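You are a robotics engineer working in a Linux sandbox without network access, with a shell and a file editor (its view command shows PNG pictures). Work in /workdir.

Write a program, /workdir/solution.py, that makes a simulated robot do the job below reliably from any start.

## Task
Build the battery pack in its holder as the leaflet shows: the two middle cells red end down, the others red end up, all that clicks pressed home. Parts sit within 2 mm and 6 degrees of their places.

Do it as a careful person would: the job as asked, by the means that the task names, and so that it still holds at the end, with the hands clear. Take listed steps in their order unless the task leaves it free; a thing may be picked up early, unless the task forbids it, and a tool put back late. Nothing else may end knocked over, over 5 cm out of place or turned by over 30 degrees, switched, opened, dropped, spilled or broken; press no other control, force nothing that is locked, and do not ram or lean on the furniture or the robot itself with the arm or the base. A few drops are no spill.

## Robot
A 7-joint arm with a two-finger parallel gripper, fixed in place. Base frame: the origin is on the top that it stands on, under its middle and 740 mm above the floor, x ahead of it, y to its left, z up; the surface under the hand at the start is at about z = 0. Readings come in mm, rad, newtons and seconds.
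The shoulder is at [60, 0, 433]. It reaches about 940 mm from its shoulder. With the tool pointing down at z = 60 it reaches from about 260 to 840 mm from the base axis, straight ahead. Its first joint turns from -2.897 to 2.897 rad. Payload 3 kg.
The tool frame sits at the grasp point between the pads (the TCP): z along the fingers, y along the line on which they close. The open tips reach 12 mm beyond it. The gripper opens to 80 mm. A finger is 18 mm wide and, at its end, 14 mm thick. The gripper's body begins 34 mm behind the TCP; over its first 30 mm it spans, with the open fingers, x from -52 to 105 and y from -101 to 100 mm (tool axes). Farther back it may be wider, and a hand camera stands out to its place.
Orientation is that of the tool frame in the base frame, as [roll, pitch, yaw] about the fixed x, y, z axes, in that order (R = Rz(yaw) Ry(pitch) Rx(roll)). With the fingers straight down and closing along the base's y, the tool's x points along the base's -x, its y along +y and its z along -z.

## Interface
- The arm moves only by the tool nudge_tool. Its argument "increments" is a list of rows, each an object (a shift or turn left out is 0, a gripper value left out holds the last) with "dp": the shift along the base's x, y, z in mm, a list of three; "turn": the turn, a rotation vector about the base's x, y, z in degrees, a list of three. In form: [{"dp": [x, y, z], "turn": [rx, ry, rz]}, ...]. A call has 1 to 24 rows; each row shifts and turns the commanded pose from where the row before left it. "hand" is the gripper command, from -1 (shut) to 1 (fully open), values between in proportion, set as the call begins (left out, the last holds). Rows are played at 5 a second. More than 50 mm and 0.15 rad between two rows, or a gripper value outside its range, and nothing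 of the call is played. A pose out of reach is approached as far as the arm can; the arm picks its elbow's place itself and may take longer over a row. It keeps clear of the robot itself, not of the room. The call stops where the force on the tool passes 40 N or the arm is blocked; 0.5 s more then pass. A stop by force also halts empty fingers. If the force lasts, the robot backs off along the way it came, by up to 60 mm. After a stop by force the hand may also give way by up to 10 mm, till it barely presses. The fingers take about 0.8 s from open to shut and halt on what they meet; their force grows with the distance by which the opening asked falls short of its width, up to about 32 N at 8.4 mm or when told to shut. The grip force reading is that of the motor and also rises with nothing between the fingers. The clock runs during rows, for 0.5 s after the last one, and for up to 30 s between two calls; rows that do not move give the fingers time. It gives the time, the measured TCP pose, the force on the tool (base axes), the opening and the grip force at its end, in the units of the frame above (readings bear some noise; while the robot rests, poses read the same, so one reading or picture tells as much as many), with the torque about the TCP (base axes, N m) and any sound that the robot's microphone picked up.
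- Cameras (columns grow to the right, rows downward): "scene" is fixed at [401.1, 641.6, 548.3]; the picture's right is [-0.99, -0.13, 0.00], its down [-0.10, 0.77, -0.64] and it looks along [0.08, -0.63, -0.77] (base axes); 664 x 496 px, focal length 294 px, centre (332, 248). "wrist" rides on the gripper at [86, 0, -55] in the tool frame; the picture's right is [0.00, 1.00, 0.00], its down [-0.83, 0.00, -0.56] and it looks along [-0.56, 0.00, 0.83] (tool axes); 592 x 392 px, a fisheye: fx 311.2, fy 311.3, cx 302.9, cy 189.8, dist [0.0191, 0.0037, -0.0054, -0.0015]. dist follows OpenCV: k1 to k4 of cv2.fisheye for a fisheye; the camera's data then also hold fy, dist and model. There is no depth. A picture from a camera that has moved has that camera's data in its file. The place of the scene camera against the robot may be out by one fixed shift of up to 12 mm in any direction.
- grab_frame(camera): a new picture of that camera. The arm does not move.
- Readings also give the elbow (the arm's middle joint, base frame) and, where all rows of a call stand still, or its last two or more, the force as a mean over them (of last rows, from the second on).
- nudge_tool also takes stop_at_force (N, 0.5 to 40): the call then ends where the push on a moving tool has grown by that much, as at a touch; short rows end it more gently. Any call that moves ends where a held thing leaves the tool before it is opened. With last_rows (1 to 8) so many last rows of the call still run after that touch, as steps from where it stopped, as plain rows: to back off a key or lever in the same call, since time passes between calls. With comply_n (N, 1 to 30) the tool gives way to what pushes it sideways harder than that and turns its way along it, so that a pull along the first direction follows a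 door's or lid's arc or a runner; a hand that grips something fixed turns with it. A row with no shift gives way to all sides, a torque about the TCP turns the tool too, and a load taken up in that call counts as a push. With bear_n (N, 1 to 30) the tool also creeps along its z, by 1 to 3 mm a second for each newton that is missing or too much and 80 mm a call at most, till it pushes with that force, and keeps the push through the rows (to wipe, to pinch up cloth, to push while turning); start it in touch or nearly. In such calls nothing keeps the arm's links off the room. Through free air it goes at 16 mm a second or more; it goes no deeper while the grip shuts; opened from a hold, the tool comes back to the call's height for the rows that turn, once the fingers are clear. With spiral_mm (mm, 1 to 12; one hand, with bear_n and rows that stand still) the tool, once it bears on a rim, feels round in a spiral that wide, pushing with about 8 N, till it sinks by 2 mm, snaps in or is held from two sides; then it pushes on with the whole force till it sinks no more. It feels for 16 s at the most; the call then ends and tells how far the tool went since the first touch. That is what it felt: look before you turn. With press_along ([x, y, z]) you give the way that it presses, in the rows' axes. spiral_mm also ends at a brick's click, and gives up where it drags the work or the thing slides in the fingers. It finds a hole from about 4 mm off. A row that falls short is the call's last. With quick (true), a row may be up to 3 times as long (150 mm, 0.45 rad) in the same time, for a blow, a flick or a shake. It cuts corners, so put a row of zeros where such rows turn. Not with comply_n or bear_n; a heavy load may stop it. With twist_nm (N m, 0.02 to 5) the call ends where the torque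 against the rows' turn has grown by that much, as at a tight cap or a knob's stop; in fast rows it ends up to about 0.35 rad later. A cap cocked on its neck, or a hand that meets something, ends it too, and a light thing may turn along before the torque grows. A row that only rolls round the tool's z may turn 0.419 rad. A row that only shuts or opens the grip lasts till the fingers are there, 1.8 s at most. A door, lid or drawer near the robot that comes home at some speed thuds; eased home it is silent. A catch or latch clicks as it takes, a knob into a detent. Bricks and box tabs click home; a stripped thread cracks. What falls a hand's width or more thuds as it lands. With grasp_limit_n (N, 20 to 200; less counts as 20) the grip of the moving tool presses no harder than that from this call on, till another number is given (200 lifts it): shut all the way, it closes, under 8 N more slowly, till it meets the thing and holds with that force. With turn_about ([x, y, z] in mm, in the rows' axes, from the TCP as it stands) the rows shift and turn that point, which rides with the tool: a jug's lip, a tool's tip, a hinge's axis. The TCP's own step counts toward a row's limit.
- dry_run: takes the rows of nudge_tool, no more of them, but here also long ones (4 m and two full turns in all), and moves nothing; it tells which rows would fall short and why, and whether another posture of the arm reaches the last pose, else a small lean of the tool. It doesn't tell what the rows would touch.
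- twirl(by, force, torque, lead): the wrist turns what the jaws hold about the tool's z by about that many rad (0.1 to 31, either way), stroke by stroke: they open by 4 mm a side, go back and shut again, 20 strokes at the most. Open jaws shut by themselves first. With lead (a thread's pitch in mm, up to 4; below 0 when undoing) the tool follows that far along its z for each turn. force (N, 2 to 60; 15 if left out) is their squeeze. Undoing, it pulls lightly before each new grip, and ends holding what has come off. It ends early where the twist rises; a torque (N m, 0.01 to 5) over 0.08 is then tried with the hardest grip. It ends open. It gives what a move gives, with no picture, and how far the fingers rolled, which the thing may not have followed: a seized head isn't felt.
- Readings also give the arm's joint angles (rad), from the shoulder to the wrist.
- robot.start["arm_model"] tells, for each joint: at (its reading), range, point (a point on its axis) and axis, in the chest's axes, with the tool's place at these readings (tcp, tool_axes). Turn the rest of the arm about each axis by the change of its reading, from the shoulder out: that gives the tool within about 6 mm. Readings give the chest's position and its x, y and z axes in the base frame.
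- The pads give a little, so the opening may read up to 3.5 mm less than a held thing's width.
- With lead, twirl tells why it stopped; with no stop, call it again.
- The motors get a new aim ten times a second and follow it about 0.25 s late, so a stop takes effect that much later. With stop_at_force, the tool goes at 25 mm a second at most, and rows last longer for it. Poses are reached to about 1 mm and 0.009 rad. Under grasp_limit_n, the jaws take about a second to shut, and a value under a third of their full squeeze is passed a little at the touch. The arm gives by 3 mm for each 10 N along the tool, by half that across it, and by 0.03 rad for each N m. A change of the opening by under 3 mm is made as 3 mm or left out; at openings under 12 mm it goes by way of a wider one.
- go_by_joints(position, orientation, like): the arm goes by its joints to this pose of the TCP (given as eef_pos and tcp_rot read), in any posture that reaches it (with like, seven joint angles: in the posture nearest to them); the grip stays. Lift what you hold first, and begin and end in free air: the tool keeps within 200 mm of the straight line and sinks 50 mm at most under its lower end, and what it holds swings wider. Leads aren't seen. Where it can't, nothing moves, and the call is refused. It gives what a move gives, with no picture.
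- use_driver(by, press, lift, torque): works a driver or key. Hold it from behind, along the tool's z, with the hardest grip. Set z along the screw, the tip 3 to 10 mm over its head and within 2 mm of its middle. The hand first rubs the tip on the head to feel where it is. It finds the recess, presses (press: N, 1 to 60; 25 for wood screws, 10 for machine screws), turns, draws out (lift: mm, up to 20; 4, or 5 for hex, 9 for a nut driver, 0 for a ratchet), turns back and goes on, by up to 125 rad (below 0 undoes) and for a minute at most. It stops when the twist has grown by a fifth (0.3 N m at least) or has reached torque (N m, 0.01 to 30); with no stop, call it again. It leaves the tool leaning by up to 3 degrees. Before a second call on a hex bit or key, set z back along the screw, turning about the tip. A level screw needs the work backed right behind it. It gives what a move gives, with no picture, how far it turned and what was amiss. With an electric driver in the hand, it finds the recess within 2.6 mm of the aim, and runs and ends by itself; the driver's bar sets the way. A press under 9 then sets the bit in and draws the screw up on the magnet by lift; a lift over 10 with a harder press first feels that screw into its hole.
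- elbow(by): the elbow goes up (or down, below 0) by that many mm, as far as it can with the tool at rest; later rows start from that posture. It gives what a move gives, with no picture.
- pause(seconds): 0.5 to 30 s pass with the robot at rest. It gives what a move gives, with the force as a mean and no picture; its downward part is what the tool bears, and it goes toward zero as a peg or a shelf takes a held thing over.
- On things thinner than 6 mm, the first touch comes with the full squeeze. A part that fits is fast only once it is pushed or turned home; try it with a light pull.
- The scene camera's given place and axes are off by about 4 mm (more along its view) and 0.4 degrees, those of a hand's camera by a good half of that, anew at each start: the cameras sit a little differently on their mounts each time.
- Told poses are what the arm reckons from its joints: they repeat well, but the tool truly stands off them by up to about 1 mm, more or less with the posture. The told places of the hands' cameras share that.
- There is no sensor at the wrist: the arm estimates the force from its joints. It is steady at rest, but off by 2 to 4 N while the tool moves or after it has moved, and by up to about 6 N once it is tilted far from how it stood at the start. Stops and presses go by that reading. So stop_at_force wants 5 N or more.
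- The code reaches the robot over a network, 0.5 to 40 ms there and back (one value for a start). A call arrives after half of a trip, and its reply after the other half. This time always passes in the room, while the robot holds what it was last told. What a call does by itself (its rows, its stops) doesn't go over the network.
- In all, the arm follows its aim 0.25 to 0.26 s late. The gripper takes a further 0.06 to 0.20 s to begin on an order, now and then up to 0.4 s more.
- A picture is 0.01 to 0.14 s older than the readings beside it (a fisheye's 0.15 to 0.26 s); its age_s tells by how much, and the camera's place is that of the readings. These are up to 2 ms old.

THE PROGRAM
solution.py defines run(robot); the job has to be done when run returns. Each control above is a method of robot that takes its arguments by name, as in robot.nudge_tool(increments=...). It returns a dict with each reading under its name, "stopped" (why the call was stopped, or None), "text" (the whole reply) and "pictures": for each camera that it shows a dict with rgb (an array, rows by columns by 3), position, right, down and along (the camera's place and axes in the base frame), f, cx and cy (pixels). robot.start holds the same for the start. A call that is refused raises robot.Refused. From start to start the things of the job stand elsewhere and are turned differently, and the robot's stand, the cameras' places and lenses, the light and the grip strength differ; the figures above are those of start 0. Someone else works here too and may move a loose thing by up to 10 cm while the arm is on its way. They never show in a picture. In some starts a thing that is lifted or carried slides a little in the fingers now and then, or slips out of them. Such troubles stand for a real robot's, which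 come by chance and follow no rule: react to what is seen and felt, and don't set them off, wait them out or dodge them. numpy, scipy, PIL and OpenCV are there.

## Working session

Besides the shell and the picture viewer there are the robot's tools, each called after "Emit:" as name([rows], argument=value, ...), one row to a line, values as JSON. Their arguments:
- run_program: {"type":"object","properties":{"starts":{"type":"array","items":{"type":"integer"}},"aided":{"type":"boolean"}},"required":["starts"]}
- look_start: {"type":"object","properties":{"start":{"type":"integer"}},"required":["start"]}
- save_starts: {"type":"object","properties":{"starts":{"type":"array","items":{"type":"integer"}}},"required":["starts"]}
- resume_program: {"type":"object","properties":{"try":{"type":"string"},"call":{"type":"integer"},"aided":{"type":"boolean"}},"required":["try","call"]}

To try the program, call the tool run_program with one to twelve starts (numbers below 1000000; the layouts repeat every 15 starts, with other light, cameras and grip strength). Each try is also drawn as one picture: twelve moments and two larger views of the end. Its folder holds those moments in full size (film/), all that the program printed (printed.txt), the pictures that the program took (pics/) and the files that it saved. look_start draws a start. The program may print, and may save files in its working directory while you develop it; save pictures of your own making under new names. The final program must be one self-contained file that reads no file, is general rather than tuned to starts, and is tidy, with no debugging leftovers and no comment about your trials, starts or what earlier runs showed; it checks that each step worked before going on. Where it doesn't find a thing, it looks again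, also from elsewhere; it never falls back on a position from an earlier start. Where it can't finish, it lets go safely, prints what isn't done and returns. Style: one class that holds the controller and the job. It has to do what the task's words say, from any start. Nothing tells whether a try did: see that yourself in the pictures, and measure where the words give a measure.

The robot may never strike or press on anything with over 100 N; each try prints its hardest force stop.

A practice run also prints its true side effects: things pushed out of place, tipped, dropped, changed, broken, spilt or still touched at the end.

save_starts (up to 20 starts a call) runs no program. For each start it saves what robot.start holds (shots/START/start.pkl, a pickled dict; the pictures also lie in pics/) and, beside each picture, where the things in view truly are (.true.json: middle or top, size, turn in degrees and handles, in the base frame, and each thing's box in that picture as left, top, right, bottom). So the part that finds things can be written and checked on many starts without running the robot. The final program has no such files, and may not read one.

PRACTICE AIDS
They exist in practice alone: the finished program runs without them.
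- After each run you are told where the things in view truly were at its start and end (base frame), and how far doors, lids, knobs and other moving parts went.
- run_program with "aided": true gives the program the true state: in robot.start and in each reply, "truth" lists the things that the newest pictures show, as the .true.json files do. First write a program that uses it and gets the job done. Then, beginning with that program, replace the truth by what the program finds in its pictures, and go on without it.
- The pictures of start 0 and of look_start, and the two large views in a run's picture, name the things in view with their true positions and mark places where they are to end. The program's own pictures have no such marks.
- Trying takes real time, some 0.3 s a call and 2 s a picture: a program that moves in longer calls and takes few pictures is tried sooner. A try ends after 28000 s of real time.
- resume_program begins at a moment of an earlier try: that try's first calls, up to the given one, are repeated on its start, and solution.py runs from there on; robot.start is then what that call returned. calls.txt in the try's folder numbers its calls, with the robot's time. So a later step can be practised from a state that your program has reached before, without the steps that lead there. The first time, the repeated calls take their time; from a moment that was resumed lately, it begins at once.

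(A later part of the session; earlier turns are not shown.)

Emit:
run_program(starts=[156,157,158,159,160,161,162,163,164,165,166,167])

```text
start 156: the program ran to its end; ended at 1804 s after 1258 calls; force stops 0; side effects: none; picture: runs/042_start156/film.png
truly, at the start (base frame, mm): pack foot middle [651.0, -42.0, 6.0], turned -30.0 degrees; lower cell spacer middle [548.0, -99.0, 10.0], turned -27.0 degrees; lithium cell middle [292.0, -136.0, 33.0], turned 109.0 degrees; lithium cell middle [209.0, 245.0, 33.0], turned 30.0 degrees; lithium cell middle [332.0, -131.0, 33.0], turned -62.0 degrees; lithium cell middle [325.0, 228.0, 33.0], turned 109.0 degrees; lithium cell middle [451.0, -76.0, 33.0], turned 8.0 degrees; lithium cell middle [394.0, 223.0, 33.0], turned -82.0 degrees; upper cell spacer middle [878.0, 153.0, 7.0], turned -142.0 degrees; wide bus plate middle [560.0, 168.0, 8.0], turned 62.0 degrees; narrow bus plate middle [464.0, 141.0, 8.0], turned 16.0 degrees; insulating plate middle [228.0, -7.0, 18.0], turned 3.0 degrees; protection board middle [580.0, 204.0, 6.0], turned -117.0 degrees; red fuse middle [647.0, -61.0, 11.0], turned 60.0 degrees; charge indicator middle [195.0, 95.0, 7.0], turned 41.0 degrees; pack sleeve middle [876.0, -45.0, 28.0], turned -176.0 degrees
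truly, at the end (base frame, mm): pack foot middle [500.0, 55.0, 15.0], turned 180.0 degrees; pack sleeve middle [500.0, 55.0, 58.0], turned 1.0 degrees; pack lid middle [500.0, 55.0, 106.0], turned 0.0 degrees; dust cap middle [500.0, 55.0, 122.0], turned -42.0 degrees; cell board middle [305.0, 120.0, 8.0], turned 0.0 degrees; parts board middle [287.0, -3.0, 8.0], turned 3.0 degrees; leaflet middle [429.0, 394.0, 133.0], turned 6.0 degrees
The pack is built.

start 157: the program ran to its end; ended at 1674 s after 1165 calls; force stops 0; side effects: none; picture: runs/042_start157/film.png
truly, at the start (base frame, mm): pack foot middle [550.0, 51.0, 6.0], turned -93.0 degrees; lower cell spacer middle [242.0, 16.0, 10.0], turned -53.0 degrees; lithium cell middle [818.0, -131.0, 33.0], turned -51.0 degrees; lithium cell middle [907.0, -96.0, 33.0], turned 129.0 degrees; lithium cell middle [707.0, -160.0, 37.0], turned 140.0 degrees; lithium cell middle [701.0, -212.0, 37.0], turned 150.0 degrees; lithium cell middle [542.0, -239.0, 33.0], turned -124.0 degrees; lithium cell middle [738.0, -284.0, 33.0], turned 61.0 degrees; upper cell spacer middle [137.0, -205.0, 7.0], turned 50.0 degrees; wide bus plate middle [439.0, -194.0, 8.0], turned 114.0 degrees; narrow bus plate middle [442.0, 45.0, 8.0], turned -46.0 degrees; insulating plate middle [809.0, -40.0, 18.0], turned -180.0 degrees; protection board middle [579.0, 39.0, 16.0], turned -169.0 degrees; red fuse middle [551.0, -145.0, 13.0], turned -93.0 degrees; charge indicator middle [452.0, -47.0, 7.0], turned 103.0 degrees; pack sleeve middle [260.0, -154.0, 28.0], turned -174.0 degrees
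truly, at the end (base frame, mm): pack foot middle [550.0, -105.0, 15.0], turned -180.0 degrees; pack sleeve middle [550.0, -105.0, 58.0], turned 180.0 degrees; pack lid middle [550.0, -105.0, 106.0], turned 180.0 degrees; dust cap middle [550.0, -105.0, 122.0], turned -102.0 degrees; cell board middle [704.0, -186.0, 8.0], turned 174.0 degrees; parts board middle [750.0, -40.0, 8.0], turned -180.0 degrees; leaflet middle [590.0, -439.0, 133.0], turned -173.0 degrees
The pack is built.

start 158: the program ran to its end; ended at 1703 s after 1171 calls; force stops 0; side effects: none; picture: runs/042_start158/film.png
truly, at the start (base frame, mm): pack foot middle [598.0, -502.0, 6.0], turned 97.0 degrees; lower cell spacer middle [776.0, -327.0, 10.0], turned 63.0 degrees; lithium cell middle [272.0, -121.0, 33.0], turned -15.0 degrees; lithium cell middle [405.0, -6.0, 33.0], turned -127.0 degrees; lithium cell middle [315.0, -104.0, 37.0], turned -77.0 degrees; lithium cell middle [350.0, -66.0, 37.0], turned -67.0 degrees; lithium cell middle [328.0, -414.0, 33.0], turned 50.0 degrees; lithium cell middle [486.0, -142.0, 33.0], turned 151.0 degrees; upper cell spacer middle [400.0, -432.0, 7.0], turned -133.0 degrees; wide bus plate middle [539.0, -286.0, 8.0], turned 17.0 degrees; narrow bus plate middle [419.0, -176.0, 8.0], turned -19.0 degrees; insulating plate middle [199.0, -142.0, 18.0], turned -45.0 degrees; protection board middle [348.0, -266.0, 13.0], turned -110.0 degrees; red fuse middle [290.0, -326.0, 3.0], turned -71.0 degrees; charge indicator middle [507.0, -449.0, 7.0], turned -99.0 degrees; pack sleeve middle [700.0, -553.0, 28.0], turned 35.0 degrees
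truly, at the end (base frame, mm): pack foot middle [428.0, -279.0, 15.0], turned -45.0 degrees; pack sleeve middle [428.0, -279.0, 58.0], turned -44.0 degrees; pack lid middle [428.0, -279.0, 106.0], turned -45.0 degrees; dust cap middle [428.0, -279.0, 122.0], turned -162.0 degrees; parts board middle [240.0, -184.0, 8.0], turned -45.0 degrees; cell board middle [333.0, -85.0, 8.0], turned -43.0 degrees; leaflet middle [555.0, 38.0, 133.0], turned -44.0 degrees
The pack is built.

start 159: the program ran to its end; ended at 1777 s after 1252 calls; force stops 0; side effects: none; picture: runs/042_start159/film.png
truly, at the start (base frame, mm): pack foot middle [442.0, 72.0, 6.0], turned -66.0 degrees; lower cell spacer middle [372.0, -34.0, 10.0], turned 16.0 degrees; lithium cell middle [695.0, -423.0, 33.0], turned -12.0 degrees; lithium cell middle [585.0, -573.0, 33.0], turned -150.0 degrees; lithium cell middle [594.0, -293.0, 33.0], turned -153.0 degrees; lithium cell middle [480.0, -396.0, 33.0], turned -74.0 degrees; lithium cell middle [511.0, -144.0, 33.0], turned 24.0 degrees; lithium cell middle [433.0, -319.0, 33.0], turned 35.0 degrees; upper cell spacer middle [284.0, 108.0, 7.0], turned -45.0 degrees; wide bus plate middle [247.0, -65.0, 8.0], turned 26.0 degrees; narrow bus plate middle [182.0, -34.0, 8.0], turned 142.0 degrees; insulating plate middle [774.0, -280.0, 18.0], turned 127.0 degrees; protection board middle [589.0, -153.0, 5.0], turned -54.0 degrees; red fuse middle [517.0, -264.0, 13.0], turned -89.0 degrees; charge indicator middle [381.0, -249.0, 7.0], turned -163.0 degrees; pack sleeve middle [317.0, -153.0, 28.0], turned -113.0 degrees
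truly, at the end (base frame, mm): pack foot middle [527.0, -251.0, 15.0], turned 135.0 degrees; pack sleeve middle [527.0, -251.0, 58.0], turned -45.0 degrees; pack lid middle [527.0, -251.0, 106.0], turned 135.0 degrees; dust cap middle [527.0, -251.0, 122.0], turned 108.0 degrees; cell board middle [626.0, -436.0, 8.0], turned 133.0 degrees; parts board middle [738.0, -233.0, 8.0], turned 127.0 degrees; leaflet middle [307.0, -433.0, 133.0], turned 140.0 degrees
The pack is built.

start 160: the program ran to its end; ended at 1453 s after 1022 calls; force stops 1, the hardest at 40 N; side effects: none; picture: runs/042_start160/film.png
truly, at the start (base frame, mm): pack foot middle [334.0, -330.0, 6.0], turned -136.0 degrees; lower cell spacer middle [579.0, -423.0, 10.0], turned -23.0 degrees; lithium cell middle [296.0, -105.0, 37.0], turned -4.0 degrees; lithium cell middle [372.0, 55.0, 33.0], turned 130.0 degrees; lithium cell middle [336.0, -132.0, 37.0], turned -68.0 degrees; lithium cell middle [365.0, -89.0, 37.0], turned -58.0 degrees; lithium cell middle [225.0, -309.0, 33.0], turned -139.0 degrees; lithium cell middle [558.0, -267.0, 33.0], turned 128.0 degrees; upper cell spacer middle [451.0, -512.0, 7.0], turned 45.0 degrees; wide bus plate middle [466.0, -175.0, 8.0], turned 28.0 degrees; narrow bus plate middle [599.0, -334.0, 8.0], turned 48.0 degrees; insulating plate middle [154.0, -138.0, 18.0], turned -43.0 degrees; protection board middle [330.0, -414.0, 5.0], turned -19.0 degrees; red fuse middle [383.0, -10.0, 3.0], turned 73.0 degrees; charge indicator middle [491.0, -408.0, 7.0], turned -128.0 degrees; pack sleeve middle [721.0, -378.0, 28.0], turned -141.0 degrees
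truly, at the end (base frame, mm): pack foot middle [427.0, -279.0, 15.0], turned 135.0 degrees; lower cell spacer middle [427.0, -279.0, 26.0], turned -45.0 degrees; lithium cell middle [452.0, -285.0, 48.0], turned -109.0 degrees; lithium cell middle [403.0, -272.0, 48.0], turned 116.0 degrees; lithium cell middle [435.0, -303.0, 48.0], turned -78.0 degrees; lithium cell middle [421.0, -255.0, 48.0], turned -72.0 degrees; lithium cell middle [436.0, -270.0, 48.0], turned 170.0 degrees; lithium cell middle [419.0, -288.0, 48.0], turned -16.0 degrees; upper cell spacer middle [427.0, -279.0, 79.0], turned -45.0 degrees; insulating plate middle [427.0, -278.0, 87.0], turned -45.0 degrees; protection board middle [427.0, -278.0, 94.0], turned -45.0 degrees; red fuse middle [507.0, 46.0, 3.0], turned -145.0 degrees; charge indicator middle [491.0, -408.0, 7.0], turned -128.0 degrees; pack sleeve middle [721.0, -378.0, 28.0], turned -141.0 degrees; pack lid middle [594.0, -604.0, 16.0], turned -47.0 degrees; dust cap middle [527.0, -226.0, 6.0], turned -113.0 degrees
Stopped, as no way was found to take the fuse. Not done: fuse, indicator, sleeve, lid, cap.

start 161: the program ran to its end; ended at 1537 s after 1078 calls; force stops 0; side effects: none; picture: runs/042_start161/film.png
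truly, at the start (base frame, mm): pack foot middle [281.0, -85.0, 6.0], turned -140.0 degrees; lower cell spacer middle [533.0, -90.0, 10.0], turned 167.0 degrees; lithium cell middle [712.0, -505.0, 33.0], turned 4.0 degrees; lithium cell middle [622.0, -565.0, 33.0], turned 26.0 degrees; lithium cell middle [540.0, -334.0, 33.0], turned -151.0 degrees; lithium cell middle [450.0, -413.0, 33.0], turned 85.0 degrees; lithium cell middle [620.0, -238.0, 33.0], turned 8.0 degrees; lithium cell middle [363.0, -360.0, 33.0], turned 44.0 degrees; upper cell spacer middle [249.0, 150.0, 7.0], turned 132.0 degrees; wide bus plate middle [342.0, -186.0, 8.0], turned 12.0 degrees; narrow bus plate middle [697.0, -225.0, 8.0], turned 141.0 degrees; insulating plate middle [758.0, -423.0, 18.0], turned 136.0 degrees; protection board middle [431.0, -124.0, 5.0], turned 120.0 degrees; red fuse middle [492.0, -324.0, 3.0], turned -62.0 degrees; charge indicator middle [644.0, -132.0, 7.0], turned 103.0 degrees; pack sleeve middle [206.0, -171.0, 28.0], turned 94.0 degrees
truly, at the end (base frame, mm): pack foot middle [526.0, -251.0, 15.0], turned 135.0 degrees; pack sleeve middle [526.0, -251.0, 58.0], turned -45.0 degrees; pack lid middle [526.0, -251.0, 106.0], turned 135.0 degrees; dust cap middle [526.0, -251.0, 122.0], turned 44.0 degrees; cell board middle [619.0, -435.0, 8.0], turned 135.0 degrees; parts board middle [715.0, -382.0, 8.0], turned 136.0 degrees; leaflet middle [232.0, -440.0, 133.0], turned 134.0 degrees
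The pack is built.

start 162: the program ran to its end; ended at 1691 s after 1153 calls; force stops 0; side effects: none; picture: runs/042_start162/film.png
truly, at the start (base frame, mm): pack foot middle [339.0, -22.0, 6.0], turned 49.0 degrees; lower cell spacer middle [615.0, -124.0, 10.0], turned -129.0 degrees; lithium cell middle [631.0, -566.0, 33.0], turned -160.0 degrees; lithium cell middle [698.0, -527.0, 33.0], turned 34.0 degrees; lithium cell middle [645.0, -249.0, 33.0], turned 50.0 degrees; lithium cell middle [531.0, -367.0, 33.0], turned 104.0 degrees; lithium cell middle [647.0, -192.0, 33.0], turned 166.0 degrees; lithium cell middle [490.0, -399.0, 33.0], turned 27.0 degrees; upper cell spacer middle [271.0, 99.0, 7.0], turned -54.0 degrees; wide bus plate middle [209.0, -97.0, 8.0], turned 89.0 degrees; narrow bus plate middle [442.0, -102.0, 8.0], turned -137.0 degrees; insulating plate middle [762.0, -414.0, 18.0], turned 136.0 degrees; protection board middle [567.0, -286.0, 19.0], turned -26.0 degrees; red fuse middle [761.0, -251.0, 3.0], turned -44.0 degrees; charge indicator middle [552.0, -160.0, 7.0], turned -103.0 degrees; pack sleeve middle [494.0, -41.0, 28.0], turned 147.0 degrees
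truly, at the end (base frame, mm): pack foot middle [527.0, -251.0, 15.0], turned 135.0 degrees; pack sleeve middle [527.0, -251.0, 58.0], turned 135.0 degrees; pack lid middle [527.0, -251.0, 106.0], turned 135.0 degrees; dust cap middle [527.0, -251.0, 122.0], turned -180.0 degrees; cell board middle [619.0, -435.0, 8.0], turned 135.0 degrees; parts board middle [720.0, -372.0, 8.0], turned 136.0 degrees; leaflet middle [312.0, -511.0, 133.0], turned 151.0 degrees
The pack is built.

start 163: the program ran to its end; ended at 527 s after 356 calls; force stops 0; side effects: none; picture: runs/042_start163/film.png
truly, at the start (base frame, mm): pack foot middle [651.0, -582.0, 6.0], turned -151.0 degrees; lower cell spacer middle [546.0, -628.0, 10.0], turned -138.0 degrees; lithium cell middle [270.0, -122.0, 33.0], turned 81.0 degrees; lithium cell middle [335.0, 72.0, 33.0], turned 30.0 degrees; lithium cell middle [318.0, -114.0, 37.0], turned -79.0 degrees; lithium cell middle [381.0, -23.0, 33.0], turned -35.0 degrees; lithium cell middle [349.0, -439.0, 33.0], turned -127.0 degrees; lithium cell middle [491.0, -228.0, 33.0], turned -3.0 degrees; upper cell spacer middle [474.0, -424.0, 7.0], turned -122.0 degrees; wide bus plate middle [401.0, -386.0, 8.0], turned -95.0 degrees; narrow bus plate middle [711.0, -301.0, 8.0], turned 4.0 degrees; insulating plate middle [216.0, -172.0, 18.0], turned -58.0 degrees; protection board middle [517.0, -298.0, 10.0], turned 67.0 degrees; red fuse middle [333.0, -284.0, 6.0], turned 5.0 degrees; charge indicator middle [475.0, -117.0, 7.0], turned 147.0 degrees; pack sleeve middle [659.0, -429.0, 28.0], turned 152.0 degrees
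truly, at the end (base frame, mm): pack foot middle [685.0, -671.0, 6.0], turned -162.0 degrees; lower cell spacer middle [546.0, -628.0, 10.0], turned -138.0 degrees; lithium cell middle [270.0, -122.0, 33.0], turned 81.0 degrees; lithium cell middle [335.0, 72.0, 33.0], turned 30.0 degrees; lithium cell middle [318.0, -114.0, 37.0], turned -79.0 degrees; lithium cell middle [381.0, -23.0, 33.0], turned -35.0 degrees; lithium cell middle [349.0, -439.0, 33.0], turned -127.0 degrees; lithium cell middle [491.0, -228.0, 33.0], turned -3.0 degrees; upper cell spacer middle [474.0, -424.0, 7.0], turned -122.0 degrees; wide bus plate middle [401.0, -386.0, 8.0], turned -95.0 degrees; narrow bus plate middle [711.0, -301.0, 8.0], turned 4.0 degrees; insulating plate middle [216.0, -173.0, 18.0], turned -59.0 degrees; protection board middle [449.0, -53.0, 5.0], turned 88.0 degrees; red fuse middle [482.0, -547.0, 3.0], turned -151.0 degrees; charge indicator middle [475.0, -117.0, 7.0], turned 147.0 degrees; pack sleeve middle [659.0, -429.0, 28.0], turned 152.0 degrees
Stopped, as no way was found to take the foot. Not done: foot, lower spacer, cell, cell, cell, cell, cell, cell, upper spacer, wide bus plate, narrow bus plate, insulating plate, board, fuse, indicator, sleeve, lid, cap.

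start 164: the program ran to its end; ended at 1602 s after 1089 calls; force stops 0; side effects: none; picture: runs/042_start164/film.png
truly, at the start (base frame, mm): pack foot middle [257.0, 150.0, 6.0], turned 177.0 degrees; lower cell spacer middle [373.0, 181.0, 10.0], turned -134.0 degrees; lithium cell middle [867.0, 135.0, 33.0], turned -170.0 degrees; lithium cell middle [827.0, 26.0, 33.0], turned -145.0 degrees; lithium cell middle [734.0, 153.0, 37.0], turned 151.0 degrees; lithium cell middle [772.0, 9.0, 33.0], turned 162.0 degrees; lithium cell middle [613.0, 126.0, 33.0], turned 125.0 degrees; lithium cell middle [681.0, 28.0, 33.0], turned -82.0 degrees; upper cell spacer middle [391.0, 314.0, 7.0], turned -78.0 degrees; wide bus plate middle [457.0, 208.0, 8.0], turned 81.0 degrees; narrow bus plate middle [490.0, 72.0, 8.0], turned -24.0 degrees; insulating plate middle [839.0, 257.0, 18.0], turned 175.0 degrees; protection board middle [595.0, 59.0, 5.0], turned 164.0 degrees; red fuse middle [584.0, 294.0, 3.0], turned 168.0 degrees; charge indicator middle [700.0, 370.0, 7.0], turned 158.0 degrees; pack sleeve middle [284.0, 47.0, 28.0], turned -108.0 degrees
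truly, at the end (base frame, mm): pack foot middle [550.0, 195.0, 15.0], turned 180.0 degrees; pack sleeve middle [550.0, 195.0, 58.0], turned 180.0 degrees; pack lid middle [550.0, 195.0, 106.0], turned -1.0 degrees; dust cap middle [550.0, 195.0, 122.0], turned 152.0 degrees; cell board middle [736.0, 128.0, 8.0], turned -175.0 degrees; parts board middle [781.0, 262.0, 8.0], turned 175.0 degrees; leaflet middle [562.0, -133.0, 133.0], turned -175.0 degrees
The pack is built.

start 165: the program ran to its end; ended at 1673 s after 1148 calls; force stops 0; side effects: none; picture: runs/042_start165/film.png
truly, at the start (base frame, mm): pack foot middle [352.0, 339.0, 6.0], turned -97.0 degrees; lower cell spacer middle [408.0, 38.0, 10.0], turned 15.0 degrees; lithium cell middle [862.0, 174.0, 33.0], turned -168.0 degrees; lithium cell middle [786.0, -3.0, 33.0], turned 28.0 degrees; lithium cell middle [777.0, 173.0, 37.0], turned 146.0 degrees; lithium cell middle [615.0, 65.0, 33.0], turned 169.0 degrees; lithium cell middle [432.0, 339.0, 33.0], turned 39.0 degrees; lithium cell middle [747.0, 43.0, 33.0], turned -130.0 degrees; upper cell spacer middle [131.0, 317.0, 7.0], turned -93.0 degrees; wide bus plate middle [573.0, 369.0, 8.0], turned -78.0 degrees; narrow bus plate middle [488.0, 106.0, 8.0], turned 104.0 degrees; insulating plate middle [814.0, 277.0, 18.0], turned 174.0 degrees; protection board middle [472.0, 197.0, 14.0], turned 32.0 degrees; red fuse middle [566.0, 278.0, 3.0], turned 165.0 degrees; charge indicator middle [704.0, 35.0, 7.0], turned -36.0 degrees; pack sleeve middle [225.0, 161.0, 28.0], turned 151.0 degrees
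truly, at the end (base frame, mm): pack foot middle [550.0, 195.0, 15.0], turned -179.0 degrees; pack sleeve middle [550.0, 195.0, 58.0], turned 1.0 degrees; pack lid middle [550.0, 195.0, 106.0], turned -179.0 degrees; dust cap middle [550.0, 195.0, 122.0], turned 39.0 degrees; parts board middle [755.0, 283.0, 8.0], turned 174.0 degrees; cell board middle [777.0, 147.0, 8.0], turned 180.0 degrees; leaflet middle [492.0, -153.0, 133.0], turned -174.0 degrees
The pack is built.

start 166: the program ran to its end; ended at 1667 s after 1127 calls; force stops 0; side effects: none; picture: runs/042_start166/film.png
truly, at the start (base frame, mm): pack foot middle [628.0, -116.0, 6.0], turned 77.0 degrees; lower cell spacer middle [725.0, 196.0, 10.0], turned 10.0 degrees; lithium cell middle [236.0, 83.0, 37.0], turned 47.0 degrees; lithium cell middle [271.0, 254.0, 33.0], turned 156.0 degrees; lithium cell middle [282.0, 97.0, 37.0], turned -17.0 degrees; lithium cell middle [267.0, 146.0, 37.0], turned -7.0 degrees; lithium cell middle [423.0, -80.0, 33.0], turned -41.0 degrees; lithium cell middle [467.0, 173.0, 33.0], turned 16.0 degrees; upper cell spacer middle [877.0, 122.0, 7.0], turned -14.0 degrees; wide bus plate middle [512.0, -116.0, 8.0], turned -157.0 degrees; narrow bus plate middle [797.0, -27.0, 8.0], turned -49.0 degrees; insulating plate middle [225.0, -3.0, 18.0], turned -1.0 degrees; protection board middle [468.0, 59.0, 21.0], turned 170.0 degrees; red fuse middle [587.0, -13.0, 3.0], turned -18.0 degrees; charge indicator middle [393.0, 267.0, 7.0], turned 112.0 degrees; pack sleeve middle [567.0, 174.0, 28.0], turned -39.0 degrees
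truly, at the end (base frame, mm): pack foot middle [500.0, 55.0, 15.0], turned -180.0 degrees; pack sleeve middle [500.0, 55.0, 58.0], turned 180.0 degrees; pack lid middle [500.0, 55.0, 106.0], turned 0.0 degrees; dust cap middle [500.0, 55.0, 122.0], turned 42.0 degrees; parts board middle [284.0, -5.0, 8.0], turned -1.0 degrees; cell board middle [274.0, 122.0, 8.0], turned 17.0 degrees; leaflet middle [503.0, 402.0, 133.0], turned 1.0 degrees
The pack is built.

start 167: the program ran to its end; ended at 1630 s after 1129 calls; force stops 0; side effects: none; picture: runs/042_start167/film.png
truly, at the start (base frame, mm): pack foot middle [475.0, -2.0, 6.0], turned 173.0 degrees; lower cell spacer middle [212.0, -45.0, 10.0], turned 36.0 degrees; lithium cell middle [905.0, -95.0, 33.0], turned -93.0 degrees; lithium cell middle [802.0, -188.0, 37.0], turned -167.0 degrees; lithium cell middle [755.0, -136.0, 37.0], turned 145.0 degrees; lithium cell middle [753.0, -300.0, 33.0], turned 80.0 degrees; lithium cell middle [643.0, -119.0, 33.0], turned -35.0 degrees; lithium cell middle [546.0, -284.0, 33.0], turned 165.0 degrees; upper cell spacer middle [95.0, -221.0, 7.0], turned -82.0 degrees; wide bus plate middle [694.0, -283.0, 8.0], turned -175.0 degrees; narrow bus plate middle [203.0, -282.0, 8.0], turned 156.0 degrees; insulating plate middle [811.0, -47.0, 18.0], turned 168.0 degrees; protection board middle [855.0, -249.0, 5.0], turned 72.0 degrees; red fuse middle [597.0, -212.0, 3.0], turned 159.0 degrees; charge indicator middle [406.0, -100.0, 7.0], turned 53.0 degrees; pack sleeve middle [349.0, 36.0, 28.0], turned -126.0 degrees
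truly, at the end (base frame, mm): pack foot middle [550.0, -104.0, 15.0], turned 180.0 degrees; pack sleeve middle [550.0, -104.0, 58.0], turned 0.0 degrees; pack lid middle [550.0, -104.0, 106.0], turned 0.0 degrees; dust cap middle [550.0, -104.0, 122.0], turned -33.0 degrees; cell board middle [754.0, -162.0, 8.0], turned 179.0 degrees; parts board middle [754.0, -35.0, 8.0], turned 168.0 degrees; leaflet middle [524.0, -443.0, 133.0], turned -178.0 degrees
The pack is built.
```

```bash
cd /workdir && ls runs/042_start160 runs/042_start163 && cat runs/042_start160/printed.txt runs/042_start163/printed.txt; ls src; wc -l src/*
```

```text
runs/042_start160:
calls.txt
film
film.png
pics
printed.txt
solution.py

runs/042_start163:
calls.txt
film
film.png
pics
printed.txt
solution.py
Stopped, as no way was found to take the fuse. Not done: fuse, indicator, sleeve, lid, cap.
Stopped, as no way was found to take the foot. Not done: foot, lower spacer, cell, cell, cell, cell, cell, cell, upper spacer, wide bus plate, narrow bus plate, insulating plate, board, fuse, indicator, sleeve, lid, cap.
00_head.py
10_geometry.py
20_models.py
30_vision.py
40_arm.py
50_grasps.py
60_builder.py
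   40 src/00_head.py
  184 src/10_geometry.py
  134 src/20_models.py
  393 src/30_vision.py
   53 src/40_arm.py
   54 src/50_grasps.py
  786 src/60_builder.py
 1644 total
```

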